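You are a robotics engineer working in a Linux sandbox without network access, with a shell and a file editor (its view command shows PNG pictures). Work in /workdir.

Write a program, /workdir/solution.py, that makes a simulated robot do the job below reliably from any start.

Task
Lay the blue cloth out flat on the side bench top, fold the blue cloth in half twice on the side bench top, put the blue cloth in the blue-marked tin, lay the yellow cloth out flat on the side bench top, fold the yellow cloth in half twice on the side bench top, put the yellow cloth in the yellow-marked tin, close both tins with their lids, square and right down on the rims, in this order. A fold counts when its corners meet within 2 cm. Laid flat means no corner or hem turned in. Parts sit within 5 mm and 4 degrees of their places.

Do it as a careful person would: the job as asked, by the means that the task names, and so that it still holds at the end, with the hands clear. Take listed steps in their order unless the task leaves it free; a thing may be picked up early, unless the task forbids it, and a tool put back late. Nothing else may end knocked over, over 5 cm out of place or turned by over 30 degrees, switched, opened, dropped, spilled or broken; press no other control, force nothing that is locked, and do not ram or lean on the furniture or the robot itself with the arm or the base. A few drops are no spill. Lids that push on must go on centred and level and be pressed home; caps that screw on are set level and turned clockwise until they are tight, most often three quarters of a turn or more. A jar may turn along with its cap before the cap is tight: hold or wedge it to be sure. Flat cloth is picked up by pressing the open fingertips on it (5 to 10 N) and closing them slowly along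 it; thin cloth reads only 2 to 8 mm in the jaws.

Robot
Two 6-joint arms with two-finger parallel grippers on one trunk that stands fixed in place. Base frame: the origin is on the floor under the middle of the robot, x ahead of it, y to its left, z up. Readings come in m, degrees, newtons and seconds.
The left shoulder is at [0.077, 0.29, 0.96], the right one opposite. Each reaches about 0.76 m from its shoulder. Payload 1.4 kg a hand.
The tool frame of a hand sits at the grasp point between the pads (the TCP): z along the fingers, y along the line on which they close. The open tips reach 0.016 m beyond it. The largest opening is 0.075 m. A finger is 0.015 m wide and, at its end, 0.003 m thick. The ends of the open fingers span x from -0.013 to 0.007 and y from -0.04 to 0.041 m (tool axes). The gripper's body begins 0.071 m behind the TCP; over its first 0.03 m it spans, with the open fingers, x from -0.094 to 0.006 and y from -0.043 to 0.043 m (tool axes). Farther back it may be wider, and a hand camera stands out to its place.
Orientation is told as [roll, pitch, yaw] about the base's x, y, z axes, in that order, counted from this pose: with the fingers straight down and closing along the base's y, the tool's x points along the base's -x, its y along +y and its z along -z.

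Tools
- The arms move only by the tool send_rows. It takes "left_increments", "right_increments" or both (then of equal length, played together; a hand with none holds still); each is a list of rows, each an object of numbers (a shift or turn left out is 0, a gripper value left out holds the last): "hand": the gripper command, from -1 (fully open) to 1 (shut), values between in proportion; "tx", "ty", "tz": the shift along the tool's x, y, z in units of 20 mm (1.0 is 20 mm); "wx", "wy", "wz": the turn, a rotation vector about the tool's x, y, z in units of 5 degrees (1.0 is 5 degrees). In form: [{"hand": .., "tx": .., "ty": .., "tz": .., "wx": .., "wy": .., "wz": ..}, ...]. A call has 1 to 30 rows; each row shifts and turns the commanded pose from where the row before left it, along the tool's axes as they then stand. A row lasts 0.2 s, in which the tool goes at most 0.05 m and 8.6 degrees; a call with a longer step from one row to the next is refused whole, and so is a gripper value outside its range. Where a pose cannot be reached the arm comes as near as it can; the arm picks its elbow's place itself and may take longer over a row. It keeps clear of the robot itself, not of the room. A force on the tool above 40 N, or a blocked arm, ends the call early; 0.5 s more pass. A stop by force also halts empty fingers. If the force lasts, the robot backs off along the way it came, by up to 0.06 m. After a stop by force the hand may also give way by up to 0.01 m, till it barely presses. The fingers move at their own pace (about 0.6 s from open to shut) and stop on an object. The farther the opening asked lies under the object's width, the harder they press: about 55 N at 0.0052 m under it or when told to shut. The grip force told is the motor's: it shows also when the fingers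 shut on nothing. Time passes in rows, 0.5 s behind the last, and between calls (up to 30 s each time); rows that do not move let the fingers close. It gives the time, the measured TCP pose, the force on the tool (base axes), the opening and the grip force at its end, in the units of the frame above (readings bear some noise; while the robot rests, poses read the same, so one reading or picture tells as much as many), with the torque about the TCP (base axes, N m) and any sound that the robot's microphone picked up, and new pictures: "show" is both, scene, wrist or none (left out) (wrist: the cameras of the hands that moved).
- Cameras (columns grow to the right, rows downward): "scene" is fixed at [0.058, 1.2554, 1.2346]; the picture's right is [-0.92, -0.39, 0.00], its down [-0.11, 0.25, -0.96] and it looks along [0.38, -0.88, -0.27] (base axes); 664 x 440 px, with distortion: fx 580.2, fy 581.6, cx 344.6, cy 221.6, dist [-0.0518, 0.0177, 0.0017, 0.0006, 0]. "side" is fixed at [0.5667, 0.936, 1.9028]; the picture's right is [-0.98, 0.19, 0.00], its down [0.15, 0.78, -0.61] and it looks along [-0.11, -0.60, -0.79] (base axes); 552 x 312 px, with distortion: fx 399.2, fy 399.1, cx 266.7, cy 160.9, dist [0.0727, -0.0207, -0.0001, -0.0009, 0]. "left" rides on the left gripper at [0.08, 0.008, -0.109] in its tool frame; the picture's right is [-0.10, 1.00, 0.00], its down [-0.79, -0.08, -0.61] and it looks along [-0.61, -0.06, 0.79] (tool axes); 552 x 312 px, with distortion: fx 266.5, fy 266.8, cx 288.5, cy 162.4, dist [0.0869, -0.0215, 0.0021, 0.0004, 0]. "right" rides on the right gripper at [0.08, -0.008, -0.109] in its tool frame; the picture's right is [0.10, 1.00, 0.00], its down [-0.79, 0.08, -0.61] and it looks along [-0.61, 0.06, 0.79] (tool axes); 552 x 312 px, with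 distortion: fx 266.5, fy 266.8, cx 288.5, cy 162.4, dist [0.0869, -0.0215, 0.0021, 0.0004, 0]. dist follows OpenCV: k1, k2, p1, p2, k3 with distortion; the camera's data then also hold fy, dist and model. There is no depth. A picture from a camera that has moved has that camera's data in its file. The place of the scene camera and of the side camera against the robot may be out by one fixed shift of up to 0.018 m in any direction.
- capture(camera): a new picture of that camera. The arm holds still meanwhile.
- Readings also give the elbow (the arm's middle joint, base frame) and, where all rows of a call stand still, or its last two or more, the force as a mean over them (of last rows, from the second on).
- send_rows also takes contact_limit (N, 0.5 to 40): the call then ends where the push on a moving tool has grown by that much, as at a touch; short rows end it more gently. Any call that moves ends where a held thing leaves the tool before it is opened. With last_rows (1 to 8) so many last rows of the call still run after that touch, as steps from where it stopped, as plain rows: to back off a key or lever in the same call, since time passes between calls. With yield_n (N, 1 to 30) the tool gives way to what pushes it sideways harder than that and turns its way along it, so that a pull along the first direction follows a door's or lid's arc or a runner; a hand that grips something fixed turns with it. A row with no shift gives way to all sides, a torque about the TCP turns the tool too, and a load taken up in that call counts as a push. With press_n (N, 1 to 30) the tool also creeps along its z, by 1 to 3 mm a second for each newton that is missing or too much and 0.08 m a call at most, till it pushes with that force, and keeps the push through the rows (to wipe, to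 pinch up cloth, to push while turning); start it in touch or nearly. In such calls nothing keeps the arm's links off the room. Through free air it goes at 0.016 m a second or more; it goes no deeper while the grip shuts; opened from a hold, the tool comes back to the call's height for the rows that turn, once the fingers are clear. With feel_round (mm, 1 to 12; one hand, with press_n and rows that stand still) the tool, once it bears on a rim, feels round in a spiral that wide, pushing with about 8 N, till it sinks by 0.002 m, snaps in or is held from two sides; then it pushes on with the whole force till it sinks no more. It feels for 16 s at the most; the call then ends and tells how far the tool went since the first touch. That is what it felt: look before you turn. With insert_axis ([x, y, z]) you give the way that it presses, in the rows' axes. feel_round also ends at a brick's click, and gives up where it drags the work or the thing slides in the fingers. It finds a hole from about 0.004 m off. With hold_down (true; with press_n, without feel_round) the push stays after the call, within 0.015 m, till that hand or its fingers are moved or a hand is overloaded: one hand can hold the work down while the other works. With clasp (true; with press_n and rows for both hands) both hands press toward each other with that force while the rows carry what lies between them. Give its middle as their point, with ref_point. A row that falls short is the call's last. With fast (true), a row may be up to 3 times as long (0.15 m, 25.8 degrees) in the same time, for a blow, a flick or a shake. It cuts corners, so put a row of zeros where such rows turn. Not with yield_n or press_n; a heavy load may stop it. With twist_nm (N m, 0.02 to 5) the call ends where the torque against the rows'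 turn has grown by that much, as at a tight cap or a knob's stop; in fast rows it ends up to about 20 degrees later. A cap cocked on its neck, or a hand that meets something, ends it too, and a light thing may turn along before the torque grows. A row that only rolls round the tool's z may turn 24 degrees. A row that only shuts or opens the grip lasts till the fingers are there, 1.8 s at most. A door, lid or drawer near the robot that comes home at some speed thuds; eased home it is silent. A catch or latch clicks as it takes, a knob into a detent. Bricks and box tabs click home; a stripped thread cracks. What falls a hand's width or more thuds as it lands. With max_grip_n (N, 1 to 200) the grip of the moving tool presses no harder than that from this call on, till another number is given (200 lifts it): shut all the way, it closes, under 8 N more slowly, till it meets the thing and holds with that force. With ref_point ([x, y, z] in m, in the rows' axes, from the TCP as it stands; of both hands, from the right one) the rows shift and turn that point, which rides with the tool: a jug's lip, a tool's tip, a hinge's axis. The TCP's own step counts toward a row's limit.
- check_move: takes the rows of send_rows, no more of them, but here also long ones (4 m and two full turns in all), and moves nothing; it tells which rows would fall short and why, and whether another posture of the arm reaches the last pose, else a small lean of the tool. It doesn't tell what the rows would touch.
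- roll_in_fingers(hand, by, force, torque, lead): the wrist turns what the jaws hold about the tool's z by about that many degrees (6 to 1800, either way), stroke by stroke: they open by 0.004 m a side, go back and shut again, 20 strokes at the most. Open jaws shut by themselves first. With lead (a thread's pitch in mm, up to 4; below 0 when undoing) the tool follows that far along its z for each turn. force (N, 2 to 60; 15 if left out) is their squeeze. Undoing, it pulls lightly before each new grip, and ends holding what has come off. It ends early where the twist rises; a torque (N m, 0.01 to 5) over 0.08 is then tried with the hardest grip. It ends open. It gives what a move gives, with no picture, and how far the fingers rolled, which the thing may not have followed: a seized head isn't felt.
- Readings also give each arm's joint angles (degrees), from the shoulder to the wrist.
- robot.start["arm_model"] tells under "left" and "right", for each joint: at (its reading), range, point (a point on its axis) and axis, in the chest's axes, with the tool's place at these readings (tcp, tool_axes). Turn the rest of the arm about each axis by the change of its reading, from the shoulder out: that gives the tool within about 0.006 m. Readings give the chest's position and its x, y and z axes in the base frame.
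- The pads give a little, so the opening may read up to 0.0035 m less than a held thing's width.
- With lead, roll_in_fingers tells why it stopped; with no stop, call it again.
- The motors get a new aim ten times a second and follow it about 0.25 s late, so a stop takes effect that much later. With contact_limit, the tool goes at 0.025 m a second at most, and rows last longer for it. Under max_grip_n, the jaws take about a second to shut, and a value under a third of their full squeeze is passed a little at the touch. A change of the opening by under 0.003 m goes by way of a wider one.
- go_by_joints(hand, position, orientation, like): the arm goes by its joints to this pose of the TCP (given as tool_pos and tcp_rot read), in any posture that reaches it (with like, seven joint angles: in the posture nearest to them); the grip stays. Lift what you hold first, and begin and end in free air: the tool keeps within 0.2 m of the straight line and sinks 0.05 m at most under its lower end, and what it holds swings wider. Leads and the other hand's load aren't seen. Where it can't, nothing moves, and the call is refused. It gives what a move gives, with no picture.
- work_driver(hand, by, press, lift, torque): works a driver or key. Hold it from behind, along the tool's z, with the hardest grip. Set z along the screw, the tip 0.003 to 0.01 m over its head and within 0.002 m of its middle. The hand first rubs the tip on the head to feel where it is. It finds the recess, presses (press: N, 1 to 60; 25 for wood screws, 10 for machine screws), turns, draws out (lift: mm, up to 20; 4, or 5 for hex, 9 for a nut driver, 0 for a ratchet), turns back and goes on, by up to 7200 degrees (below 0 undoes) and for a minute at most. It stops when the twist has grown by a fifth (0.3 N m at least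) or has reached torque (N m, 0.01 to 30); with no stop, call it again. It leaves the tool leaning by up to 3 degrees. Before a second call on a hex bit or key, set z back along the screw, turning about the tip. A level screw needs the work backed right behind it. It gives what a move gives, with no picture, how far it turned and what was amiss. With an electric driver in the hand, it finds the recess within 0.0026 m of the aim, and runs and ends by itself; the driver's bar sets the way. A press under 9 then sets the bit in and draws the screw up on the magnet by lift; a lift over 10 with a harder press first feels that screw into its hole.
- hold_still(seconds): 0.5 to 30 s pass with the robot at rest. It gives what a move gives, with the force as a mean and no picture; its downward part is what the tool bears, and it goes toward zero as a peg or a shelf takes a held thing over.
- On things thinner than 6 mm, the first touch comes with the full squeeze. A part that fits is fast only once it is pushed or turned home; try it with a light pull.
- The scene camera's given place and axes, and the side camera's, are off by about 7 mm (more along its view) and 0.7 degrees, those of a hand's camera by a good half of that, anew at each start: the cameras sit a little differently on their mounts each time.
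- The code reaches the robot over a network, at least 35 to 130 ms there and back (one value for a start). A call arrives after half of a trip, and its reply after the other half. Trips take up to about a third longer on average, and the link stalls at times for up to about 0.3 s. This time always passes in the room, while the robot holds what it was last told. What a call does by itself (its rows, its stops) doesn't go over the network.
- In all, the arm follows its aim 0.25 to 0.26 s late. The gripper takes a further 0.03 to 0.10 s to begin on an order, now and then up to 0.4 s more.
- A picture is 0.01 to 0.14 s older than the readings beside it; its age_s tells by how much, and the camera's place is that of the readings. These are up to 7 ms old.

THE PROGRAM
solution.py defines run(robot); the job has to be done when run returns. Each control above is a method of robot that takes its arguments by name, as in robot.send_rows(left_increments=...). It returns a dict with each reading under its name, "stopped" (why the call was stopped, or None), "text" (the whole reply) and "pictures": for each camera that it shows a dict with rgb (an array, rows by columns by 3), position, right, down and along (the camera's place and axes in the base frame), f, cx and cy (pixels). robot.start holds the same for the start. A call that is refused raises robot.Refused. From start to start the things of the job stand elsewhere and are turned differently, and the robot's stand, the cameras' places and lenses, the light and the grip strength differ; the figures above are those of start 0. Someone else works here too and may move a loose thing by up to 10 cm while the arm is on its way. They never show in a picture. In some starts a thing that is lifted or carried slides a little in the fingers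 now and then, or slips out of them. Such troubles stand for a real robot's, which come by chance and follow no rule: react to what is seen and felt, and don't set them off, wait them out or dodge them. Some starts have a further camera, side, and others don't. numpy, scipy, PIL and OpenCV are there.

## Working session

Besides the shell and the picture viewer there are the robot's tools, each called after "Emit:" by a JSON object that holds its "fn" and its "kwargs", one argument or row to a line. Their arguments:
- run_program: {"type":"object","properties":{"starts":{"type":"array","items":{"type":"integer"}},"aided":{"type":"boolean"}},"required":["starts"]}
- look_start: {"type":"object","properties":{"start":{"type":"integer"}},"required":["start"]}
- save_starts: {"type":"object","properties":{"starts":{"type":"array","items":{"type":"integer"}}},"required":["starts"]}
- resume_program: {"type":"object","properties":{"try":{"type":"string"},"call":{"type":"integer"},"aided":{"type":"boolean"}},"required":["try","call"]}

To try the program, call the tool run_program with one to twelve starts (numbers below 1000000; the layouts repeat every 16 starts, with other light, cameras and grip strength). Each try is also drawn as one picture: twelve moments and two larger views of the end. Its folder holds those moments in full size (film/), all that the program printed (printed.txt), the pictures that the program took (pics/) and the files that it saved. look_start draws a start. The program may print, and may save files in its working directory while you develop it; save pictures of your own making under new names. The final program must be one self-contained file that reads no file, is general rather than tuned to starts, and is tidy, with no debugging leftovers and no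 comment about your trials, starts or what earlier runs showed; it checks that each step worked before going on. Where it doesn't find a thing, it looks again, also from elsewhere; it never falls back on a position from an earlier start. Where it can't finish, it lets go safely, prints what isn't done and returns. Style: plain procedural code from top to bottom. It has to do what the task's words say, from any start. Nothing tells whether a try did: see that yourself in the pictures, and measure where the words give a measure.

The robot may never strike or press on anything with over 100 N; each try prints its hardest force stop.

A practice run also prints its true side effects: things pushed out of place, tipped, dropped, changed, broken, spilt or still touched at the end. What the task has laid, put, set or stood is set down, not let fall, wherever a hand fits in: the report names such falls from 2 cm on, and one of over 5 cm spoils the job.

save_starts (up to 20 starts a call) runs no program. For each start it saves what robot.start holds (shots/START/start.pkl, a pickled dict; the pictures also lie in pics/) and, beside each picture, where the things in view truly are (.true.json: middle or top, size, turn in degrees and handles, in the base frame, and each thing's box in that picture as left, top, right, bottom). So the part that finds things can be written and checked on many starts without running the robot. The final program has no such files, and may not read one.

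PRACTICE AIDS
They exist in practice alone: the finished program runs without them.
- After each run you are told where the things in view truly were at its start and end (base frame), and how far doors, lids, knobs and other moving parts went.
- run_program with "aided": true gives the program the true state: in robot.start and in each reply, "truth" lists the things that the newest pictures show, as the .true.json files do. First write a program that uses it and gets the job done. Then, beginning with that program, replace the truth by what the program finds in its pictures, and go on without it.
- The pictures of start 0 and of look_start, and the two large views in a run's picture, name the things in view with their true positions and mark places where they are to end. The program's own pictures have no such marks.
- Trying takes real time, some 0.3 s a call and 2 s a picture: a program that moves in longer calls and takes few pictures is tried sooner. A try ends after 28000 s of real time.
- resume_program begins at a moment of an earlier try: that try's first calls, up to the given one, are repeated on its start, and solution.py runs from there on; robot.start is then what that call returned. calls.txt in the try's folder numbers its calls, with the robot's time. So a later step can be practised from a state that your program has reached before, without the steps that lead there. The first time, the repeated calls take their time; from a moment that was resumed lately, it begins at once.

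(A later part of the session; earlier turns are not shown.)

```bash
cd /workdir/dev; cat p4_hold.py
```

```text
# ---------------------------------------------------------------- pinching cloth

PINCH_GAP = 0.034
PINCH_PUSH = 6.0  # friction adds about 3 N


def clear_of_tins(pose):
    centres, radii = ball_centres(pose), HAND_BALLS[:, 3]
    low = centres[:, 2] - radii < STATE["bench_z"] + TIN_HEIGHT + 0.005
    return not in_tins(centres[low], radii[low] + 0.005).any()


def has_room(hand, pose, allowance=0.0):
    return leeway(hand, pose) > -allowance * 2 and clearance({hand: pose}) > ARM_ROOM - allowance and clear_of_tins(pose)


def closing_pose(grip, part, height=0.0):
    """The pose when the jaws have shut by this part.

    Two fingers on the cloth close evenly and pinch up its top layer. In a scoop the inner finger
    stays and pins all layers, and the hand tilts to keep the outer one on the bench, under their hems.
    """
    outer, inner = grip["bite"]
    if not grip["layers"]:
        return tip_pose((outer + inner) / 2, height, grip["rotation"])
    gap = distance(outer, inner) * (1 - part)
    tilt = min(np.arctan2(0.001 + 0.00065 * grip["layers"], gap) - 2.7 * DEG, 7 * DEG)
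    pose = tip_pose(inner + (outer - inner) * (1 - part) / 2, height + np.sin(tilt) * gap / 2, grip["rotation"])
    return leant(pose, tilt, heading(inner - outer))


def find_bite(grip, mask):
    """The places (outer, inner) of the two fingertips nearest to the grip's target, or None."""
    points, target = grip["points"], grip["target"]
    across = toward(grip["yaw"] + np.pi / 2)
    if grip["layers"]:
        strip = (points[mask & (np.abs(cross(points - target, across)) < 0.008)] - target) @ across
        if len(strip) < 600:
            return None
        way = -np.sign(strip.mean())
        edge = target + way * across * np.percentile(way * strip, 99)
        return edge + way * across * 0.012, edge - way * across * (grip["gap"] - 0.003)
    depth = ndimage.distance_transform_edt(mask) * MAP_STEP
    rows, columns = np.round(across * grip["gap"] / 2 / MAP_STEP).astype(int)
    room = np.minimum(np.roll(depth, (rows, columns), (0, 1)), np.roll(depth, (-rows, -columns), (0, 1)))
    spot = points.reshape(-1, 2)[np.where(room >= grip["margin"], np.linalg.norm(points - target, axis=2), 1).argmin()]
    if distance(spot, target) > 0.025 + grip["gap"] / 2:
        return None
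    return sorted([spot + across * grip["gap"] / 2, spot - across * grip["gap"] / 2], key=lambda tip: distance(tip, target))


def make_grip(hand, shape, target, yaw, lean=0, **details):
    """A pinch with this yaw next to the target, or None; a scoop, if layers are given.

    It leans by as nearly this many degrees as the hand can. Its margin is from the cloth's edge to a fingertip.
    """
    row, column = np.round((target - shape["points"][0, 0]) / MAP_STEP).astype(int)
    half = int(2.4 * details.get("gap", PINCH_GAP) / MAP_STEP)
    near = np.s_[max(row - half, 0):row + half, max(column - half, 0):column + half]
    grip = dict(points=shape["points"][near], mask=shape["mask"][near], target=target, yaw=yaw,
                gap=PINCH_GAP, layers=0, margin=0.012, hover=0.018, push=PINCH_PUSH) | details
    grip["bite"] = find_bite(grip, grip["mask"])
    if grip["bite"] is None or in_tins(np.array(grip["bite"]), 0.022).any():
        return None
    for angle in sorted(range(-21, 43, 3), key=lambda angle: abs(angle - lean)):
        grip.update(rotation=attitude(yaw, angle * DEG), cost=abs(angle * DEG) + distance(grip["bite"][0], target) / 0.02)
        poses = closing_pose(grip, 1), closing_pose(grip, 0, 0.04)
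        if all(leeway(hand, pose) > DEG for pose in poses) and clear_of_tins(poses[0]):
            return grip
    return None


def find_grips(hand, shape, target):
    """All ways for the hand to pinch the cloth next to the target."""
    yaws = heading(target - ARMS[hand]["base"][:2]) + np.arange(-105, 106, 15) * DEG
    return [grip for yaw in yaws if (grip := make_grip(hand, shape, target, yaw))]


def opening(hand):
    return STATE["reply"][hand + "_finger_gap"]


def holds(hand):
    return opening(hand) > 0.0004


def follow_edge(grip, own, bare):
    """Shift the grip's target and mask to where the cloth's edge shows now; tell whether it was found."""
    off = np.linalg.norm(grip["points"] - grip["target"], axis=2)
    if grip["mask"][off < 0.025].all():
        return (bare & shrunk(grip["mask"], 15)).sum() < 300
    seen = (own * 0.6 - bare) * np.exp(-(off / 0.03) ** 2)
    area = np.pad(grip["mask"] * 2.0 - 1, 35, mode="edge")
    score = cv2.matchTemplate(area.astype(np.float32), seen.astype(np.float32), cv2.TM_CCORR) / (np.abs(seen).sum() + 30)
    shifts = 35 - np.indices(score.shape)
    best = (score - 0.004 * np.hypot(*shifts)).argmax()
    shift = shifts.reshape(2, -1)[:, best]
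    print("   follow", shift, "%.2f" % score.flat[best])
    mask = ndimage.shift(grip["mask"], shift, order=0, mode="nearest")
    grip.update(target=grip["target"] + shift * MAP_STEP, mask=grown(mask, 15) & ~bare & (mask | own))
    return score.flat[best] > 0.45


def bite_with_room(hand, grip, planned):
    """The bite at the grip's target, or nearer to the planned place if the hand has no room there; or None."""
    for part in (0, 0.3, 0.6, 1):
        bite = find_bite(dict(grip, target=grip["target"] + (planned - grip["target"]) * part), grip["mask"])
        if bite and all(has_room(hand, closing_pose(dict(grip, bite=bite), 0, height), 0.006) for height in (0, 0.03)):
            return bite
    return None


def approach(hand, colour, grip):
    """Look at the place from close by and bring the open fingertips just over it."""
    rotation, spot = grip["rotation"], np.mean(grip["bite"], axis=0)
    lookouts = [within_reach(hand, tip_pose(spot - back * toward(grip["yaw"]), 0.058, rotation)) for back in (0.03, 0.015, 0)]
    lookout = next((pose for pose in lookouts if has_room(hand, pose)), lookouts[-1])
    if not (travel({hand: within_reach(hand, tip_pose(spot, 0.08, rotation))}, gaps={hand: OPEN}) and move({hand: lookout}, rest=2)):
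        return False
    view = look(hand)
    level = np.dstack([grip["points"], np.full(grip["mask"].shape, STATE["bench_z"] + 0.001)])
    found = follow_edge(grip, *(sample(view, mask, level) > 0.5 for mask in cloth_and_ground(view, colour)))
    bite = found and bite_with_room(hand, grip, spot)
    if not bite:
        print("the cloth isn't where it was seen", found, find_bite(grip, grip["mask"]) is not None)
        return False
    grip["bite"] = bite
    high, low = closing_pose(grip, 0, 0.05), closing_pose(grip, 0, grip["hover"])
    play({hand: straight(aimed(hand), high, 2) + straight(high, low, 3)}, gaps={hand: distance(*bite)}, rest=2)
    settle({hand: low}, 0.0015)
    return not cut_short()


def shut_on(grips):
    """Press the fingertips down and shut them slowly; return the hands that got nothing, open and lifted again."""
    push = max(grip["push"] for grip in grips.values())
    slants = {hand: 0.25 * unit(grip["bite"][1] - grip["bite"][0]) for hand, grip in grips.items() if grip["layers"]}
    widths = {hand: distance(*grip["bite"]) for hand, grip in grips.items()}
    steps = int(min(widths.values()) / 0.0035)  # the jaws don't follow shorter ones
    parts = np.delete(np.linspace(0, 1, steps + 1), -2).repeat(2)
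    for attempt in range(10):  # a ply that slides in the closing jaws ends the call
        paths = {hand: [closing_pose(grip, part) for part in parts] for hand, grip in grips.items()}
        count = 1 if attempt else 5
        done = play({hand: straight(aimed(hand), path[0], count) + path[:1] * 2 for hand, path in paths.items()},
                    push=[0] * count + [push / 2, push], rest=1, free=False) \
            and play(paths, {hand: widths[hand] * (1 - parts) for hand in grips}, push, slants, rest=2, free=False)
        if done or "left the tool" not in cut_short():
            break
        for hand in grips:
            ARMS[hand]["gap"] = opening(hand)
        parts = parts[parts >= min([1] + [1 - (opening(hand) - 0.003) / widths[hand] for hand in grips])]
    for hand in grips:
        DEV(hand, grips[hand])
    done = done and move({hand: here(hand, 0.01) for hand in grips}, stride=0.005, rest=3)
    for hand, grip in grips.items():
        if done and grip["layers"] and opening(hand) > 0.005:  # cloth that lies flat between the tips wedges them
            print("wedged", opening(hand), STATE["reply"][hand + "_gripper_force"])
            play({hand: paths[hand][-1:] * 5 + [closing_pose(grip, 1, 0.009)]},
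                 {hand: [0] * 2 + [0.016] * 7 + [0.012, 0.008, 0.004, 0]}, rest=10, free=False)
    missed = [hand for hand in grips if not (done and holds(hand))]
    if missed:
        move({hand: closing_pose(grips[hand], 1, 0.012) for hand in missed}, gaps={hand: PINCH_GAP for hand in missed}, rest=2)
        rise(missed, 0.06, stride=0.02)
    return missed


def pinch(colour, grips, tries=3):
    """Pinch the cloth with one hand or with both at once, trying again with a wider bite where it fails."""
    missed = list(grips)
    for _ in range(tries):
        if not all(approach(hand, colour, grips[hand]) for hand in missed):
            return False
        missed = shut_on({hand: grips[hand] for hand in missed})
        if not missed:
            return all(holds(hand) for hand in grips)
        for hand in missed:
            grips[hand]["gap"] += 0.007
    return False


def release(shifts, gap=PINCH_GAP, push=0.0):
    """Open the fingers while the hands shift, which smooths the pinched cloth out."""
    play({hand: [aimed(hand)] * 2 + straight(aimed(hand), (aimed(hand)[0] + np.r_[shift, 0], aimed(hand)[1]), 10)
          for hand, shift in shifts.items()},
         gaps={hand: np.r_[0, np.linspace(0, gap, 10)] for hand in shifts}, push=[push / 2, push], rest=1, free=False)


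def carry(route, stride=0.025, **options):
    """Move the hands in step through a list of their poses; tell whether they still hold cloth."""
    paths = {hand: [] for hand in route[0]}
    last = {hand: aimed(hand) for hand in paths}
    for goals in map(apart, route):
        count = max(steps_between(last[hand], goals[hand], stride) for hand in paths)
        for poses in zip(*(straight(last[hand], goals[hand], count) for hand in paths)):
            for hand, pose in apart(dict(zip(paths, poses))).items():
                paths[hand].append(pose)
        last = goals
    return play(paths, free=False, **options) and all(holds(hand) for hand in paths)


def here(hand, height, shift=0.0):
    """The hand's present pose, with the fingertips at this height and shifted."""
    return tip_pose(tip_of(aimed(hand))[:2] + shift, height, aimed(hand)[1])


def work_spot(colour, depth=CLOTH, wanted=0.02):
    """The middle of a place for cloth of this depth: near the robot, between the tins and the other cloth."""
    x = max(STATE["near"] + 0.04 + depth / 2, ARMS["left"]["base"][0] + 0.345)
    lowest = max(tin[1] for tin in STATE["tins"].values()) + TIN / 2 + CLOTH / 2 + 0.045
    y = max(wanted, lowest + 0.035)
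    for other, outline in STATE["cloths"].items():
        beside = outline[np.abs(outline[:, 0] - x) < depth / 2 + 0.04]
        if other != colour and len(beside):
            y = min(y, beside[:, 1].min() - CLOTH / 2 - 0.04)
    return np.array([x, max(y, lowest)])


def set_down(colour):
    """Lower cloth that the hands may still hold on to the free part of the bench and let go."""
    shut = [hand for hand in HANDS if ARMS[hand]["gap"] == 0]
    if not shut:
        return
    tips = np.array([tip_of(measured(hand)) for hand in shut])
    if any(holds(hand) for hand in shut):
        if tips[:, 2].max() > STATE["bench_z"] + 0.1:
            shift = work_spot(colour) - tips[:, :2].mean(0)
            carry([{hand: here(hand, 0.22, shift) for hand in shut}])
        carry([{hand: here(hand, 0.02) for hand in shut}])
    release({hand: np.zeros(2) for hand in shut})
    rise(shut, 0.08, stride=0.02)


# ---------------------------------------------------------------- holding an edge with both hands

def jaws(grip):
    """Where the fingertips meet."""
    return tip_of(closing_pose(grip, 1))[:2]


def tilted_away(hand, grips):
    """The pose in which a hand that holds its grip leaves room for the other one, or None."""
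    grip, other = grips[hand], grips[OTHER[hand]]
    ways = heading(jaws(other) - jaws(grip)), -SIDE[hand] * np.pi / 2
    for spare, lean, way in itertools.product((0.022, 0.004), range(0, 57, 8), ways):
        pose = within_reach(hand, leant(closing_pose(grip, 1, 0.006), lean * DEG, way))
        if leeway(hand, pose) > 0 and clear_of_tins(pose) and all(
                clearance({hand: pose, OTHER[hand]: tip_pose(jaws(other), height, other["rotation"])}) > ARM_ROOM + spare
                for height in (0, 0.04, 0.08)):
            return pose
    return None


def plan_hold(shape, edges):
    """The best grips on the two ends of one of the edges (cost, end, end, shortfall), or None.

    The edge is to be turned to run along y. Then the hands have the plan's rotations, and the edge
    faces along x (way +1) or against it (way -1). Jaws that close along the corners' diagonals leave the fewest waves.
    """
    options, known = [], {}
    for cost, first, last, shortfall in edges:
        for ends, shift in (((first, last), shortfall / 2), ((last, first), -shortfall / 2)):
            twist = wrap(np.pi / 2 - heading(ends[0] - ends[1]))
            way = 1 if cross(ends[0] - ends[1], shape["middle"] - ends[1]) > 0 else -1
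            if abs(twist) > 115 * DEG:
                continue
            keys = [(hand, *end) for hand, end in zip(HANDS, ends)]
            for key in set(keys) - set(known):
                known[key] = find_grips(key[0], shape, np.array(key[1:]))
            for pair in itertools.product(*(known[key] for key in keys)):
                wanted = np.array([grip["yaw"] + twist for grip in pair])
                yaws = np.clip(wanted, -55 * DEG, 55 * DEG)
                effort = (2 * abs(wanted - yaws) + 1.2 * abs(yaws - np.array([-45, 45]) * way * DEG)).sum()
                options.append(dict(cost=cost + (effort + sum(grip["cost"] for grip in pair) + abs(twist)) / 2,
                                    grips=dict(zip(HANDS, pair)), yaws=yaws, way=way, shift=shift))
    for plan in sorted(options, key=lambda plan: plan["cost"])[:300]:
        for first in HANDS:
            if tilted_away(first, plan["grips"]):
                return dict(plan, first=first, line=toward(np.pi / 2), rotations=dict(zip(HANDS, map(attitude, plan["yaws"]))))
    return None


def pinch_both(colour, plan):
    """Pinch with both hands at once, or one after the other where they are too close for that."""
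    grips, first = plan["grips"], plan["first"]
    if all(clearance({hand: closing_pose(grip, 0, 0.018 if hand == first else height) for hand, grip in grips.items()})
           > ARM_ROOM + 0.016 for height in (0.018, 0.08)):
        return pinch(colour, {hand: grips[hand] for hand in (first, OTHER[first])})
    return pinch(colour, {first: grips[first]}) and carry([{first: tilted_away(first, grips) or here(first, 0.006)}]) \
        and pinch(colour, {OTHER[first]: grips[OTHER[first]]})


def span():
    return distance(*(tip_of(measured(hand)) for hand in HANDS))


def edge_at(plan, middle, height):
    """Poses of the hands that hold the edge along the plan's line, with its middle there."""
    return {hand: tip_pose(middle + SIDE[hand] * plan["line"] * plan["width"] / 2, height, plan["rotations"][hand]) for hand in HANDS}


def hang(plan, middle, height):
    """Lift the pinched edge to this place, turn it to run along the plan's line and pull it taut."""
    plan["width"] = span()
    first, last = {hand: here(hand, 0.05) for hand in HANDS}, edge_at(plan, middle + overhang(plan), height)
    route = [first]
    for k, poses in enumerate(zip(*(straight(first[hand], last[hand], 4) for hand in HANDS))):
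        left, right = (tip_of(pose)[:2] for pose in poses)
        route.append({hand: tip_pose((left + right) / 2 + SIDE[hand] * unit(left - right) * plan["width"] / 2,
                                     max(height * (0.55, 0.8, 0.95, 1)[k], 0.13), pose[1]) for hand, pose in zip(HANDS, poses)})
    if not carry(route, rest=3):
        return False
    while plan["width"] < 1.3 * CLOTH and span() > plan["width"] - 0.01:
        plan["width"] += 0.013
        if not carry([edge_at(plan, middle + overhang(plan), height)], stride=0.004, rest=2):
            return False
    print("taut at %.3f of %.3f" % (span(), plan["width"]))
    plan["width"] = span() + 0.004
    return True


def overhang(plan):
    """The shift that keeps a long held edge away from the tins."""
    return np.array([0, max(plan["width"] - CLOTH, 0) / 2])


def slip_off(shifts):
    """Open the fingers just above the cloth, so that scooped hems unfold, and draw the hands outward and up."""
    move({hand: here(hand, 0.014, shift * 0.3) for hand, shift in shifts.items()}, gaps={hand: 0.022 for hand in shifts},
         stride=0.004, rest=2, free=False)
    move({hand: within_reach(hand, here(hand, 0.035, shift * 0.7)) for hand, shift in shifts.items()}, stride=0.01, free=False)
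    rise(shifts, 0.08)
```

```bash
cd /workdir/dev; cat p5_flat.py
```

```text
# ---------------------------------------------------------------- laying flat

SPANS = np.array([[[0, 3], [1, 2]], [[0, 1], [3, 2]], [[0, 2], [1, 3]]])  # between corners: across, along and diagonal


def spread(plan, middle):
    """Lift the cloth by the held edge and lay it down, trailing behind that edge.

    The hands come down backward, which lays out the tips that dangle beyond them.
    """
    way, gap = np.array([plan["way"], 0]), max(grip["gap"] for grip in plan["grips"].values())
    first, last = middle - way * (CLOTH / 2 + 0.07), middle + way * (CLOTH / 2 - 0.03)
    first[0] = max(first[0], STATE["near"] - 0.03, ARMS["left"]["base"][0] + 0.18)
    route = ((first + way * 0.01, 0.215), (first + way * 0.06, 0.19), (first + way * 0.12, 0.155), (last - way * 0.01, 0.036), (last, 0.026))
    if not (hang(plan, first, CLOTH + 0.03) and carry([edge_at(plan, spot + overhang(plan), up) for spot, up in route], stride=0.02)):
        return False
    outward = {hand: unit((plan["rotations"][hand] @ grip["rotation"].T @ np.r_[grip["bite"][0] - grip["bite"][1], 0])[:2])
               for hand, grip in plan["grips"].items()}
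    slant = {hand: unit(way + SIDE[hand] * plan["line"]) for hand in HANDS}
    if not carry([{hand: here(hand, 0.004, -0.02 * slant[hand]) for hand in HANDS}], stride=0.005, rest=1):
        return False
    print("laid")
    release({hand: outward[hand] * gap / 2 + 0.022 * slant[hand] for hand in HANDS}, gap, 5)
    if V["iron"]:
        iron(outward)
    return rise(HANDS, 0.08, stride=0.02)


def iron(ways):
    """Brush the open fingers outward over the tips that stand up beyond them, and press those flat."""
    steps = ((0, 0.005), (0, 0.009), (0, 0.009), (0.005, 0.008), (0.01, 0.007), (0.013, 0.005), (0.013, 0))
    play({hand: [within_reach(hand, tip_pose(tip_of(measured(hand))[:2] + way * out, up, aimed(hand)[1])) for out, up in steps]
          for hand, way in ways.items()}, push=[0] * len(steps) + [2], rest=3, free=False)


def draw_out(colour, shape):
    """Lift the heap by a corner, or else by a tip of it, and trail it over the free part of the bench."""
    corners, (vertices, bend) = find_corners(shape), find_vertices(shape)
    options = [(grip["cost"] + 2 * (k not in corners) + (not shape["hem"][k]) + STATE["chance"].uniform(0, 0.7)
                + tried_before(grip["target"]), grip)
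               for k in list(vertices[bend[vertices] > 0]) + list(range(0, len(bend), 80))
               for grip in find_grips("left", shape, shape["outline"][k])]
    if not options:
        return False
    grip = min(options, key=lambda option: option[0])[1]
    STATE["tried"].append(grip["target"])
    if not pinch(colour, {"left": grip}):
        return False
    tail, head = work_spot(colour) + [0.05, -0.1], work_spot(colour) + [-0.04, 0.17]
    rotation = attitude(np.clip(yaw_of(aimed("left")[1]), -50 * DEG, 20 * DEG))
    top = tip_pose(tail, 0.33, rotation)
    up = [here("left", 0.05), here("left", 0.2, (shape["middle"] - grip["target"]) / 2), straight(here("left", 0.33), top, 2)[0], top]
    down = [tip_pose(tail + (head - tail) * part, height, rotation) for part, height in ((0.2, 0.25), (0.9, 0.03), (1, 0.008))]
    if not (carry([{"left": pose} for pose in up], stride=0.03, rest=3) and carry([{"left": pose} for pose in down])):
        return False
    release({"left": unit(head - tail) * PINCH_GAP / 2})
    return rise(["left"], 0.08, stride=0.02)


def tried_before(target):
    """The extra cost of a target for the attempts that have just failed near it."""
    return 2.5 * sum(distance(target, tried) < 0.03 for tried in STATE["tried"])


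def rated_edges(shape):
    """Pairs of outline points to spread the cloth by, the best first: ends of a hem, or tips far apart."""
    outline, corners, (vertices, bend) = shape["outline"], find_corners(shape), find_vertices(shape)
    pairs = []
    for first, last in find_hems(shape):
        length = (last - first) % len(outline) * 0.001
        if 0.13 < length < 1.1 * CLOTH:
            loose = [k not in corners for k in (first, last)]
            pairs.append((max(CLOTH - length, 0) / 0.025 + 1.5 * sum(loose), first, last, (CLOTH - length) * (loose[1] - loose[0])))
    for a, b in itertools.combinations(vertices[bend[vertices] > 0], 2):
        if distance(outline[a], outline[b]) > 0.16:
            pairs.append((10 - 8 * distance(outline[a], outline[b]) + sum(k not in corners for k in (a, b)), a, b, 0))
    return sorted([(cost + STATE["chance"].uniform(0, 0.7) + tried_before(outline[a]) + tried_before(outline[b]),
                    outline[a], outline[b], *rest) for cost, a, b, *rest in pairs], key=lambda edge: edge[0])


def find_quad(shape):
    """Corners of the four-sided figure that fits the outline: near right, far right, far left, near left."""
    outline = shape["outline"]
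    middle, _, angle = cv2.minAreaRect(outline.astype(np.float32))
    sides = []
    for normal in wrap(angle * DEG, np.pi / 2) + np.array([2, 3, 0, 1]) * np.pi / 2:
        out, along = (outline - middle) @ toward(normal), (outline - middle) @ toward(normal + np.pi / 2)
        sides.append(fit_line(outline[out.max() - out < np.minimum(along.max() - np.abs(along) - 0.01, out.max())]))
    return np.array([meeting(sides[k], sides[(k + 1) % 4]) for k in range(4)])


def off_outline(shape, points):
    return np.linalg.norm(shape["outline"] - points[:, None], axis=2).min(1)


def corner_indices(shape):
    """Indices of the outline's farthest points along its diagonals: near right, far right, far left, near left."""
    quad = find_quad(shape)
    return [(shape["outline"] @ diagonal(quad, k)).argmax() for k in range(4)]


def diagonal(quad, k):
    return unit(unit(quad[k] - quad[k - 1]) + unit(quad[k] - quad[(k + 1) % 4]))


def outline_corners(shape):
    return shape["outline"][corner_indices(shape)]


def tip_angle(colour, shape, tip, out):
    """The angle of the outline at a corner that points this way, in the view that shows it best."""
    def merit(view):
        way = view["place"] - above(tip, 0)
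        shown = sample(view, ~grown(ARMS[view["hand"]]["fingers"], 9), grid(tip - out * 0.015, 0.04, 0.004)).mean()
        return shown ** 8 * way[2] / (way @ way) ** 2

    near = cloth_shape([max(shape["views"], key=merit)], colour, tip, 0.075, 0.002, 0.0007)
    if near is None:
        return np.pi
    reach = np.where(np.linalg.norm(near["outline"] - tip, axis=1) < 0.03, near["outline"] @ out, -1)
    steps = reach.argmax() + np.arange(-25, 26)
    outline = np.roll(near["outline"], -round(steps[reach.take(steps, mode="wrap") > reach.max() - 0.005].mean()), 0)
    return np.arccos(unit(outline[6:13].mean(0) - outline[0]) @ unit(outline[-12:-5].mean(0) - outline[0]) * 0.9999)


def corner_faults(colour, shape):
    """For each corner of a spread cloth: whether it is turned in, which blunts it, and how far it falls short of a full square's."""
    quad, corners = find_quad(shape), outline_corners(shape)
    angles = np.array([tip_angle(colour, shape, corners[k], diagonal(quad, k)) for k in range(4)])
    short = np.array([np.sort(slack(shape)[(SPANS == k).any(2)])[:2].mean() for k in range(4)])
    print("flat? area %.2f" % (shape["area"] / CLOTH ** 2), np.round(slack(shape).ravel() * 1e3), np.round(angles / DEG), np.round(short * 1e3))
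    return angles > 152 * DEG, short


def slack(shape):
    """By how much the corners are too close together, for each of the SPANS."""
    ends = outline_corners(shape)[SPANS]
    return CLOTH * np.sqrt([[1], [1], [2]]) - np.linalg.norm(ends[:, :, 0] - ends[:, :, 1], axis=2)


def stances(hand, spots, other):
    """Lists of poses in which the hand presses its shut fingertips on the spots, leaning away from the other place."""
    base, found = ARMS[hand]["base"], []
    far = max(spots, key=lambda spot: distance(spot, base))
    for yaw, lean in itertools.product((0, -45, 45, -90, 90), (0, 16, 32)):
        upright = tip_pose(far, 0.01, attitude(heading(far - base[:2]) + yaw * DEG))
        rotation = within_reach(hand, leant(upright, lean * DEG, heading(other - spots[0])))[1]
        poses = [tip_pose(spot, 0, rotation) for spot in spots]
        if all(leeway(hand, pose) > 0 and clear_of_tins(pose) for pose in poses):
            found.append((np.arccos(min(-rotation[2, 2], 1)) + abs(yaw) * DEG / 6, poses))
    return found


def put_down(hand, pose, push):
    """Bring the shut fingertips down on a place and press."""
    high, low = (within_reach(hand, (pose[0] + up * UP, pose[1])) for up in (0.07, 0.018))
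    if not (travel({hand: high}, gaps={hand: 0}) and move({hand: low}, stride=0.02, rest=2)):
        return False
    settle({hand: low}, 0.003)
    return play({hand: straight(aimed(hand), pose, 4) + [pose] * 2}, push=[0, 0, 0, 0, push / 2, push], free=False)


def stroke(lines, push):
    """Press a hand's shut fingertips on the start of each of two lines and draw them along, both at once."""
    for line in lines:
        while in_tins(line[1], 0.022) and distance(*line) > 0.004:
            line[1] += unit(line[0] - line[1]) * 0.004
    options = [(a[0] + b[0], dict(zip(hands, (a[1], b[1])))) for hands in (HANDS, HANDS[::-1]) for a, b in
               itertools.product(stances(hands[0], lines[0], lines[1][0]), stances(hands[1], lines[1], lines[0][0]))]
    for _, poses in sorted(options, key=lambda option: option[0]):
        if all(clearance({hand: within_reach(hand, (first[0] + up * UP, first[1])) for (hand, (first, _)), up in zip(poses.items(), lifts)})
               > ARM_ROOM + 0.012 for lifts in ((0, 0), (0, 0.07), (0.08, 0.08))):
            if all(put_down(hand, first, push) for hand, (first, _) in poses.items()):
                play({hand: straight(*ends, 5) for hand, ends in poses.items()}, push=push, rest=2, free=False)
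                print("  stroked", *[(hand[0], np.round(tip_of(a)[:2], 2), round(distance(a[0], b[0]) * 1e3), fingers(hand, tip_of(a)[:2], unit(b[0] - a[0])[:2]).split("inner")[1][:-7]) for hand, (a, b) in poses.items()])
            rise(HANDS, 0.03, stride=0.015)
            return rise(HANDS, CLEAR, gaps=dict.fromkeys(HANDS, PINCH_GAP))
    print("no stance")
    return False


def stretch(shape):
    """Draw apart the pairs of corners between which the cloth is slackest."""
    corners, quad, short = outline_corners(shape), find_quad(shape), slack(shape)
    worst = short.max(1).argmax()
    for ends, length in zip(SPANS[worst], short[worst]):
        if length > 0.004:
            spots = [corners[k] - diagonal(quad, k) * 0.014 for k in ends]
            stroke([[a, a + unit(a - b) * (length / 2 + 0.016)] for a, b in (spots, spots[::-1])], 4)


def respread(colour, shape, edges):
    """Spread the cloth by the best of these edges, or draw it out with one hand where two can't hold it."""
    plan = plan_hold(shape, edges)
    if plan is None:
        done = draw_out(colour, shape)
    else:
        print("plan: way", plan["way"], "cost %.1f" % plan["cost"])
        STATE["tried"] += [grip["target"] for grip in plan["grips"].values()]
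        done = pinch_both(colour, plan) and spread(plan, work_spot(colour) + [0, plan["shift"]])
    if done:
        STATE["cloths"][colour], STATE["tried"] = around(work_spot(colour), 0.16), []


def flatten(colour, shape, tolerance):
    """Tell whether the cloth lies flat; if it doesn't, spread or stretch it once."""
    edges = rated_edges(shape)[:8]
    if shape["area"] > 0.8 * CLOTH ** 2:
        (tucked, short), corners, worst = corner_faults(colour, shape), outline_corners(shape), slack(shape).max()
        if max(worst, 0.024 * tucked.any()) < tolerance + 0.002 * STATE["stretches"] and shape["area"] > 0.96 * CLOTH ** 2:
            return True
        if not tucked.any() and worst < 0.045 and STATE["stretches"] < 2:
            stretch(shape)
            STATE["stretches"] += 1
            return False
        faults = np.maximum(3 * tucked, np.clip(short / 0.01, 0, 4)) + list(map(tried_before, corners))
        edges = [(cost + 4, *rest) for cost, *rest in edges[:3]] + [
            (faults[ends].sum() + STATE["chance"].uniform(0, 1), *corners[ends], 0) for ends in SPANS[:2].reshape(4, 2)]
    STATE["stretches"] = 0
    respread(colour, shape, edges)
    return False
```

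```bash
cd /workdir/dev; cat p6_fold.py; cat rec.py; cat x_flat.py; cat build.py
```

```text
# ---------------------------------------------------------------- folding

ROUNDS = 30  # of looking at a cloth and doing what it needs next


def side_middle(shape, ends):
    """The point of the outline that lies half way between two corners."""
    return shape["outline"][np.linalg.norm(shape["outline"] - ends[:, None], axis=2).max(0).argmin()]


def fold_fault(shape, folds):
    """By how much the outline is off that of a cloth that is folded in half this often."""
    sides = np.sort(cv2.minAreaRect(shape["outline"].astype(np.float32))[1])
    print("extent", folds, np.round(sides * 1e3), "fill %.2f" % (shape["area"] / sides.prod()))
    return max(np.abs(sides - np.array([0.52, 1.03 / folds]) * CLOTH).max(), (0.9 - shape["area"] / sides.prod()) * CLOTH)


def first_fold(colour, shape):
    """Lift the cloth by the middles of its side hems, so that it hangs doubled, and lay it down with the corners trailing."""
    corners, grips = outline_corners(shape), {}
    for hand, ends in zip(HANDS, (corners[[3, 2]], corners[[0, 1]])):
        yaw = heading(ends[1] - ends[0]) - SIDE[hand] * np.pi / 2
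        grips[hand] = make_grip(hand, shape, side_middle(shape, ends), yaw, 15, margin=0.007)
    if not (all(grips.values()) and pinch(colour, grips, 1)):
        return False
    plan = dict(line=toward(np.pi / 2), rotations={hand: turn((-SIDE[hand] * np.pi / 2 - grip["yaw"]) * UP) @ grip["rotation"]
                                                   for hand, grip in grips.items()})
    middle = work_spot(colour, CLOTH / 2, 0.04)
    STATE["cloths"][colour] = around(middle, 0.13)
    route = ((-0.145, 0.135), (-0.135, 0.115), (-0.055, 0.085), (0.005, 0.03), (0.023, 0.012), (0.035, 0.008))
    if not (hang(plan, middle + [route[0][0], 0], route[0][1]) and [rep("hang")]
            and carry([edge_at(plan, middle + [ahead, 0], up) for ahead, up in route[1:]], stride=0.012)):
        return False
    slip_off(dict.fromkeys(HANDS, np.array([0.025, 0])))
    rep("fold1")
    return True


def tin_lean(colour):
    """By how many degrees the right hand has to lean to reach into the tin."""
    return next((lean for lean in range(0, 43, 3)
                 if leeway("right", tip_pose(STATE["tins"][colour], 0.01, attitude(tins_yaw(), lean * DEG))) > 0), 0)


def hanging_length(colour):
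    """How far the cloth hangs down from the right hand's fingertips, as the left hand's camera sees it."""
    tip, yaw = tip_of(measured("right")), 0
    poses = [viewing_pose("left", tip - 0.07 * UP, reach, attitude(yaw - side * DEG, lean * DEG)) for reach, lean, side in
             itertools.product((0.3, 0.36, 0.42, 0.5), (30, 20, 10), (80, 60, 45))]
    pose = next((pose for pose in poses if has_room("left", pose, -0.01) and pose[0][2] > STATE["bench_z"] + CLEAR), None)
    if pose is None or not travel({"left": pose}, rest=2):
        return 0.0
    view = look("left")
    points = tip + np.arange(-0.13, 0.13, 0.002)[:, None] * np.r_[toward(yaw), 0] - np.arange(0, 0.17, 0.002)[:, None, None] * UP
    parts = blobs(sample(view, cloth_pixels(view, colour), points) > 0.5, 300)
    print("hangs", [(part.any(1).nonzero()[0][-1] * 2, part.any(0).sum() * 2, part.sum() * 4) for part in parts[:1]])
    return parts[0].any(1).nonzero()[0][-1] * 0.002 if parts else 0.0


def brush(hand, spot, way):
    """Stroke the fingertips this way over a hem that stands up, and press it flat at the spot."""
    floor = spot[2] - STATE["bench_z"]
    poses = [within_reach(hand, tip_pose(spot[:2] - way * back, floor + up, aimed(hand)[1])) for back, up in (
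        (0.04, 0.05), (0.04, 0.03), (0.035, 0.017), (0.028, 0.013), (0.02, 0.012), (0.012, 0.011), (0.005, 0.009), (0, 0.005), (0, 0))]
    move({hand: poses[0]}, gaps={hand: 0}, rest=1)
    play({hand: poses}, push=[0] * len(poses) + [3], rest=3, free=False)
    rise([hand], 0.06, stride=0.02)
    rise([hand], CLEAR, gaps={hand: OPEN})


def second_fold(colour, shape):
    """Scoop up both layers at the right and turn that half over on to the left one."""
    corners = find_quad(shape)
    way = unit(corners[3] - corners[0])
    grip = make_grip("left", shape, corners[0] + V["part"] * (corners[1] - corners[0]), heading(way) - np.pi / 2,
                     gap=V["g2"], layers=2, push=9, hover=0.025)
    if not (grip and pinch(colour, {"left": grip}, 1)):
        return False
    rep("pinched"); look("left")
    start, rotation = grip["bite"][1], attitude(grip["yaw"])
    length = 2 * ((corners[0] + corners[3]) / 2 - start) @ way + V["over"]
    route = [{"left": leant(tip_pose(start + way * ahead, up, rotation), roll * DEG, heading(-way))} for ahead, up, roll in (
        (0.055, 0.075, 5), (length / 2, 0.088, 20), (length - 0.055, 0.078, 35), (length - 0.022, 0.052, 45),
        (length - 0.004, 0.025, 45), (length, 0.01, 45), (length + 0.022, 0.03, 45), (length + 0.022, 0.06, 0))]
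    if not carry(route[:2], stride=0.012, rest=1):
        return False
    rep("half"); look("left")
    if not carry(route[2:-2], stride=0.012, rest=1):
        return False
    rep("over"); look("left")
    move({"left": here("left", 0.016)}, gaps={"left": 0.02}, rest=2, free=False)
    carry(route[-2:], stride=0.012)
    rep("off"); look("left")
    STATE["cloths"][colour] = around(corners.mean(0) - way * 0.05, 0.09)
    brush("left", above(corners[3] - way * 0.006 + unit(corners[2] - corners[3]) * 0.016, 0.003), way)
    rep("fold2"); look("left")
    first, last = (within_reach("left", tip_pose(corners.mean(0) + way * ahead, 0.003, rotation)) for ahead in (0.035, -0.075))
    if put_down("left", first, 4):
        move({"left": last}, stride=0.008, push=4, rest=1, free=False)
    rise(["left"], CLEAR, stride=0.02)
    rep("drawn")
    return True


def stow(colour, shape):
    """Scoop the folded cloth up by the hems next to its corners and trail it into its tin."""
    corners, tin, square = find_quad(shape), STATE["tins"][colour], tins_yaw()
    yaw = heading(corners[2] - corners[3])
    park(["left"])
    grip = make_grip("right", shape, corners[3] + V["p4"] * (corners[2] - corners[3]), yaw, tin_lean(colour),
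                     gap=V["g4"], layers=4, push=V["n4"], hover=0.03)
    if not (grip and pinch(colour, {"right": grip}, 1)):
        return False
    rep("pinched"); look("right")
    way, offsets = toward(square + np.pi / 2), shape["outline"] - jaws(grip)
    ends, length = offsets @ toward(yaw), (offsets @ toward(yaw - np.pi / 2)).max()
    spot, rotation = tin - toward(square) * (ends.min() + ends.max()) / 2, turn((square - yaw) * UP) @ grip["rotation"]
    route = [{"right": tip_pose(spot + way * aside, up, rotation)} for aside, up in (
        (0.12, 0.16), (-0.055, 0.16), (-0.055, length + 0.02), (0.4 * length - 0.055, 0.9 * length),
        (0.7 * length - 0.055, 0.65 * length), (0.93 * length - 0.055, 0.35 * length), (length - 0.055, 0.012))]
    if not carry([{"right": tip_pose(jaws(grip) - way * back * length, up, grip["rotation"])}
                  for back, up in ((0.3, 0.7 * length), (0.8, length), (1, 0.16))], stride=0.015, rest=2):
        return False
    rep("hang"); look("right")
    hanging_length(colour)
    if not (carry(route[:2], stride=0.02, rest=3) and carry(route[2:], stride=0.01, rest=1)):
        return False
    rep("in"); look("right")
    slip_off({"right": way * 0.014})
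    rep("off")
    brush("right", above(spot + toward(square) * (ends.min() + 0.018) + way * 0.055, 0.006), way)
    rep("stowed")
    print("tin", np.round(tin * 1e3))
    return True


def put_away(colour):
    """Lay the cloth flat, fold it twice and put it in its tin; a fold that has gone wrong is opened again."""
    folds = 0
    for count in range(ROUNDS):
        if OVER(): return False
        set_down(colour)
        park(["right"])
        shape, spare = survey_cloth(colour), 0.02 * (count / ROUNDS) ** 2
        STATE["shape"] = shape; DEV("state"); mark("round")
        if shape is None:
            return False
        if folds == 2 and fold_fault(shape, 2) < 0.018 + spare:
            if stow(colour, shape):
                return True
        elif folds and fold_fault(shape, 1) < 0.014 + spare:
            second_fold(colour, shape)
            folds = 2
        elif flatten(colour, shape, 0.008 + 1.5 * spare):
            first_fold(colour, shape)
            folds = 1
        else:
            folds = 0
    return False

# ================= DEV ONLY =================
import os, pickle, time, sys, traceback, builtins, copy
REC = dict(views=[], calls=[], notes=[])
START = int(os.getcwd().split('start')[-1].split('_')[0]) if 'start' in os.getcwd() else -1
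_T0 = time.time()
def print(*a, **k):
    with open('log.txt', 'a') as f:
        builtins.print('[%d %.0fs %.0fr]' % (len(REC['calls']), STATE['reply']['time'] if 'reply' in STATE else 0, time.time() - _T0), *a, file=f)
np.set_printoptions(precision=3, suppress=True, linewidth=200)
class Rec:
    def __init__(s, robot): s.r = robot; s.start = robot.start; s.Refused = robot.Refused
    def __getattr__(s, name):
        def call(**k):
            try: out = getattr(s.r, name)(**k)
            except s.r.Refused:
                print('refused',name); raise
            REC['calls'].append(dict(name=name, out={a: b for a, b in out.items() if a not in ('pictures', 'text', 'truth')}, cmd={h:ARMS[h]['command'] for h in ARMS},by=[f.name for f in traceback.extract_stack()[-6:-1]]))
            if name == 'capture': REC['truth'] = out.get('truth')
            for line in out['text'].splitlines():
                if 'sound' in line or 'heard' in line or 'short' in line: print('   >>', line[:200])
            return out
        return call
_look = look
def keep(v, tag):
    d = {k: x for k, x in v.items() if k != 'rgb'}
    d.update(png=cv2.imencode('.png', v['rgb'])[1], tag=tag, colour=STATE.get('colour'), truth=REC.get('truth'), call=len(REC['calls']), time=STATE['reply']['time']); v['id'] = d['id'] = len(REC['views']); REC['views'].append(d)
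def look(hand, tag=None):
    v = _look(hand); v['truth'] = REC.get('truth')
    keep(v, tag or '/'.join(f.name for f in traceback.extract_stack()[-4:-1] if f.name[0] != '<')); return v
def snap(cam, tag=''):
    v = dict(STATE['robot'].capture(camera=cam)['pictures'][cam]); v['hand'] = cam; keep(v, tag); return v
def truth(name, cam='side', tag=None):
    for c in (cam, 'scene'):
        if c not in STATE['robot'].start['pictures'] and c == 'side' and not REC.get('resumed'): continue
        if tag: snap(c, tag)
        else: STATE['robot'].capture(camera=c)
        t = [t for t in REC['truth'] or [] if t['name'] == name]
        if t: return t if 'lid' in name else t[0]
def mark(name):
    STATE['reply'] = STATE['robot'].hold_still(seconds=0.5)
    n = len(REC['calls']) + REC.get('base', 0)
    pickle.dump(dict(ARMS=ARMS, STATE={k: v for k, v in STATE.items() if k not in ('robot', 'survey')}, n=n), open(f'mark_{n}.pkl', 'wb')); print('MARK', name, n)
def restore(robot, path):
    d = pickle.load(open('/workdir/runs/' + path, 'rb')); ARMS.update(d['ARMS']); STATE.update(d['STATE'], robot=robot); STATE.setdefault('tried',[]); STATE.setdefault('stretches',0); STATE.setdefault('lids',{}); STATE.setdefault('closed',[]); REC.update(base=d['n'], resumed=True)
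def dump():
    print('cpu %.0f'%time.process_time())
    pickle.dump(dict(REC, ARMS=ARMS, STATE={k: v for k, v in STATE.items() if k not in ('robot', 'survey')}), open('data.pkl', 'wb'))
def frame_fix(robot):
    T={t['name']:t for t in robot.start.get('truth') or []}
    if 'blue-marked tin' not in T or 'yellow-marked tin' not in T: return
    a,b=(np.array(T[c+'-marked tin']['top'][:2]) for c in COLOURS); p,q=(STATE['tins'][c] for c in COLOURS)
    R=turn(UP*(heading(q-p)-heading(b-a)))[:2,:2]; STATE['fix']=(R,(p+q)/2-R@(a+b)/2)
def mine(P):
    P=np.array(P,float); R,t=STATE['fix']; return np.concatenate([P[...,:2]@R.T+t,P[...,2:]-0.73],-1)
def DEV(tag,grip=None):
    t=truth(STATE['colour']+' cloth',tag=None if grip is not None else tag,cam='side' if grip is not None else 'scene') if 'fix' in STATE else None
    c=np.full((4,3),np.nan) if t is None else mine(t['own_corners'])
    if grip is not None:
        d=np.linalg.norm(c[:,:2]-grip['target'],axis=1); r=STATE['reply']
        print('  pinch',tag,np.round(grip['target'],2),'yaw %.0f lean %.0f'%(grip['yaw']/DEG,np.arccos(-grip['rotation'][2,2]*.99999)/DEG),'corner',d.argmin(),'off %.0f'%(d.min()*1e3),fingers(tag,grip['bite'][1] if grip['layers'] else np.mean(grip['bite'],0),unit(grip['bite'][1]-grip['bite'][0])))
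    elif t is not None and tag!='taut': print(tag,'open',t['lies_open'],'top %.0f'%((t['top_z']-.73)*1e3),'sides',np.round(np.linalg.norm(c-np.roll(c,1,0),axis=1)*1e3),'diag',np.round(np.linalg.norm(c[:2]-c[2:],axis=1)*1e3),'z',np.round(c[:,2]*1e3))
    return t
_cloth_shape=cloth_shape
def cloth_shape(views,*a,**k):
    s=_cloth_shape(views,*a,**k); REC.setdefault('shapes',[]).append(([v.get('id') for v in views],a,k,sys._getframe(1).f_code.co_name)); return s
def begin(robot):
    set_up(robot); calibrate(); frame_fix(robot); find_bench(STATE['survey']); park(['right']); search_bench(); print('bench',STATE['near'],STATE['far'],{c:o.mean(0) for c,o in STATE['cloths'].items()}); mark('cal')
def rep(tag):
    n=STATE['colour']+' cloth'; t=truth(n,cam='scene',tag=tag) or truth(n) or truth(n,cam='right')
    if not t: return print(tag,'no truth')
    c=mine(t['own_corners'])*1e3; d=np.linalg.norm(c[:,None]-c,axis=2); I=lambda v:str(np.round(v).astype(int).tolist()).replace(' ','')
    if d.max()>130:
        P=min([((0,1),(3,2)),((0,3),(1,2))],key=lambda P:d[P[0]]+d[P[1]]); P=sorted(P,key=lambda p:-c[p[0],1]); s='pairs '+' '.join('%.0f %s+%s'%(d[p],I(c[p[0]]),I(c[p[1]]-c[p[0]])) for p in P)
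    else: s='all %.0f at %s %s'%(d.max(),I(c.mean(0)[:2]),I(c-np.r_[c.mean(0)[:2],0]))
    print(tag,s,'top %.0f'%((t['top_z']-.73)*1e3),t.get('lies_open'),*[I((tip_of(measured(h))-above([0,0],0))*1e3)+'%.1f'%(STATE['reply'][h+'_finger_gap']*1e3) for h in HANDS if ARMS[h]['gap']==0])
    return t
def MARK(plan):
    STATE['plan']=plan; rep('pinched'); mark('pinched'); return True
def variant():
    import fcntl
    with open('/workdir/dev/queue.txt','r+') as f:
        fcntl.flock(f,fcntl.LOCK_EX); L=f.read().splitlines(); f.seek(0); f.truncate(); f.write('\n'.join(L[1:]))
    print('VARIANT',L[0]); return eval('dict(%s)'%L[0])
def fingers(hand,origin,inward):
    p=measured(hand); r=STATE['reply']; g=r[hand+'_finger_gap']; y=p[1][:,1]*np.sign(p[1][:2,1]@inward); t=tip_of(p)-above(origin,0)
    o,i=t-y*g/2,t+y*g/2; F=np.array(r[hand+'_contact_force']); T=np.array(r[hand+'_ft_torque'])
    return 'gap %.1f tilt %.1f outer %.0f,%.1f inner %.0f,%.1f F %.0f,%.0f T %.2f'%(g*1e3,np.arcsin(y[2])/DEG,o[:2]@inward*1e3,o[2]*1e3,i[:2]@inward*1e3,i[2]*1e3,F[:2]@inward,F[2],T[:2]@[inward[1],-inward[0]])
def LREP(tag,grip,colour=None):
    lid=composed(measured('right'),inverse(grip)); T={}
    for cam in ('right','left'):
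        STATE['robot'].capture(camera=cam)
        for t in REC['truth'] or []: T.setdefault(t['name'],[]).append(t)
        if 'square tin lid' in T and 'strapped tin pair' in T: break
    if 'square tin lid' not in T: return print(tag,'no truth')
    t=min(T['square tin lid'],key=lambda t:distance(mine(t['centre']),lid[0])); c=lid[0]+lid[1][:,2]*.0175-above([0,0],0); r=STATE['reply']
    s='%s true-mine %s yaw %.1f tilt %s gap %.1f F %s'%(tag,np.round((mine(t['centre'])-c)*1e3),wrap(t['yaw']*DEG+heading(STATE['fix'][0][:,0])-heading(lid[1][:,0]),np.pi/2)/DEG,t['tilt'],r['right_finger_gap']*1e3,np.round(r['right_contact_force']))
    if colour and 'strapped tin pair' in T:
        p=T['strapped tin pair'][0]; q=np.array(p['centre'][:2])+toward(p['yaw']*DEG+np.pi/2)*(.091 if colour=='yellow' else -.091)
        s+=' | off tin %s z %.0f yaw %.0f pair %s %s'%(np.round((t['centre'][:2]-q)*1e3),(t['centre'][2]-.7475)*1e3,wrap(t['yaw']-p['yaw'],90),p['centre'][:2],p['yaw'])
    print(s)
def restore_at(robot,run,n):
    d=pickle.load(open(f'/workdir/runs/{run}/data.pkl','rb')); ARMS.update(d['ARMS']); STATE.update(d['STATE'],robot=robot,reply=robot.start,tried=[]); REC.update(base=n,resumed=True)
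    k=n-d.get('base',0)
    while 'left_tool_pos' not in d['calls'][k-1]['out']: k-=1
    STATE['reply']=dict(d['calls'][k-1]['out'],text='')
    for h in HANDS: ARMS[h].update(command=d['calls'][k-1]['cmd'][h],going=np.zeros(6),gap=OPEN,adrift=False); take_reading(h)
    t=truth(STATE['colour']+' cloth'); c=mine(t['own_corners'])[:,:2]; STATE['cloths'][STATE['colour']]=around(c.mean(0),0.15)

LIMIT=1050
def OVER(): return STATE['reply']['time']>LIMIT
K={4:0,7:1,9:2,12:3,13:4,14:5,15:6,16:7,18:8,19:9,21:10,26:11,0:0,1:1}.get(START,START)
PINCH_PUSH,PINCH_GAP=((14,.034),(8,.046),(14,.042))[K%3]
V=dict(iron=K%4>0,part=.36,lean=K//2%2,p2=(12,16)[K//4%2])
V['tilt'],V['lead'],V['g4']=((-2.7,.2,.05),(0,.45,.05),(0,.45,.038),(-1,.6,.05))[(K+K//4)%4]
def run(robot):
    begin(robot)
    for colour in COLOURS[::1-2*(START//16%2)]:
        STATE['colour']=colour; print('COLOUR',colour,V,PINCH_PUSH,PINCH_GAP)
        if not put_away(colour): break
        views_of('right',around(STATE['tins'][colour],0.08),2,True); del STATE['cloths'][colour]
import sys,glob
src=''.join(open(f).read() for f in sorted(glob.glob('/workdir/dev/p[0-9]_*.py')))
open('/workdir/dev/lib.py','w').write(src)
if len(sys.argv)>1 and sys.argv[1]=='lib': sys.exit()
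if len(sys.argv)>1:
    src+=open('/workdir/dev/rec.py').read()+open(f'/workdir/dev/{sys.argv[1]}.py').read()+'''
_run = run
def run(robot):
    try: _run(Rec(robot))
    except Exception: print(traceback.format_exc()); builtins.print('CRASH', traceback.format_exc()[-300:])
    finally: dump()
'''
open('/workdir/solution.py','w').write(src.rstrip()+'\n'); compile(src,'s','exec')
```

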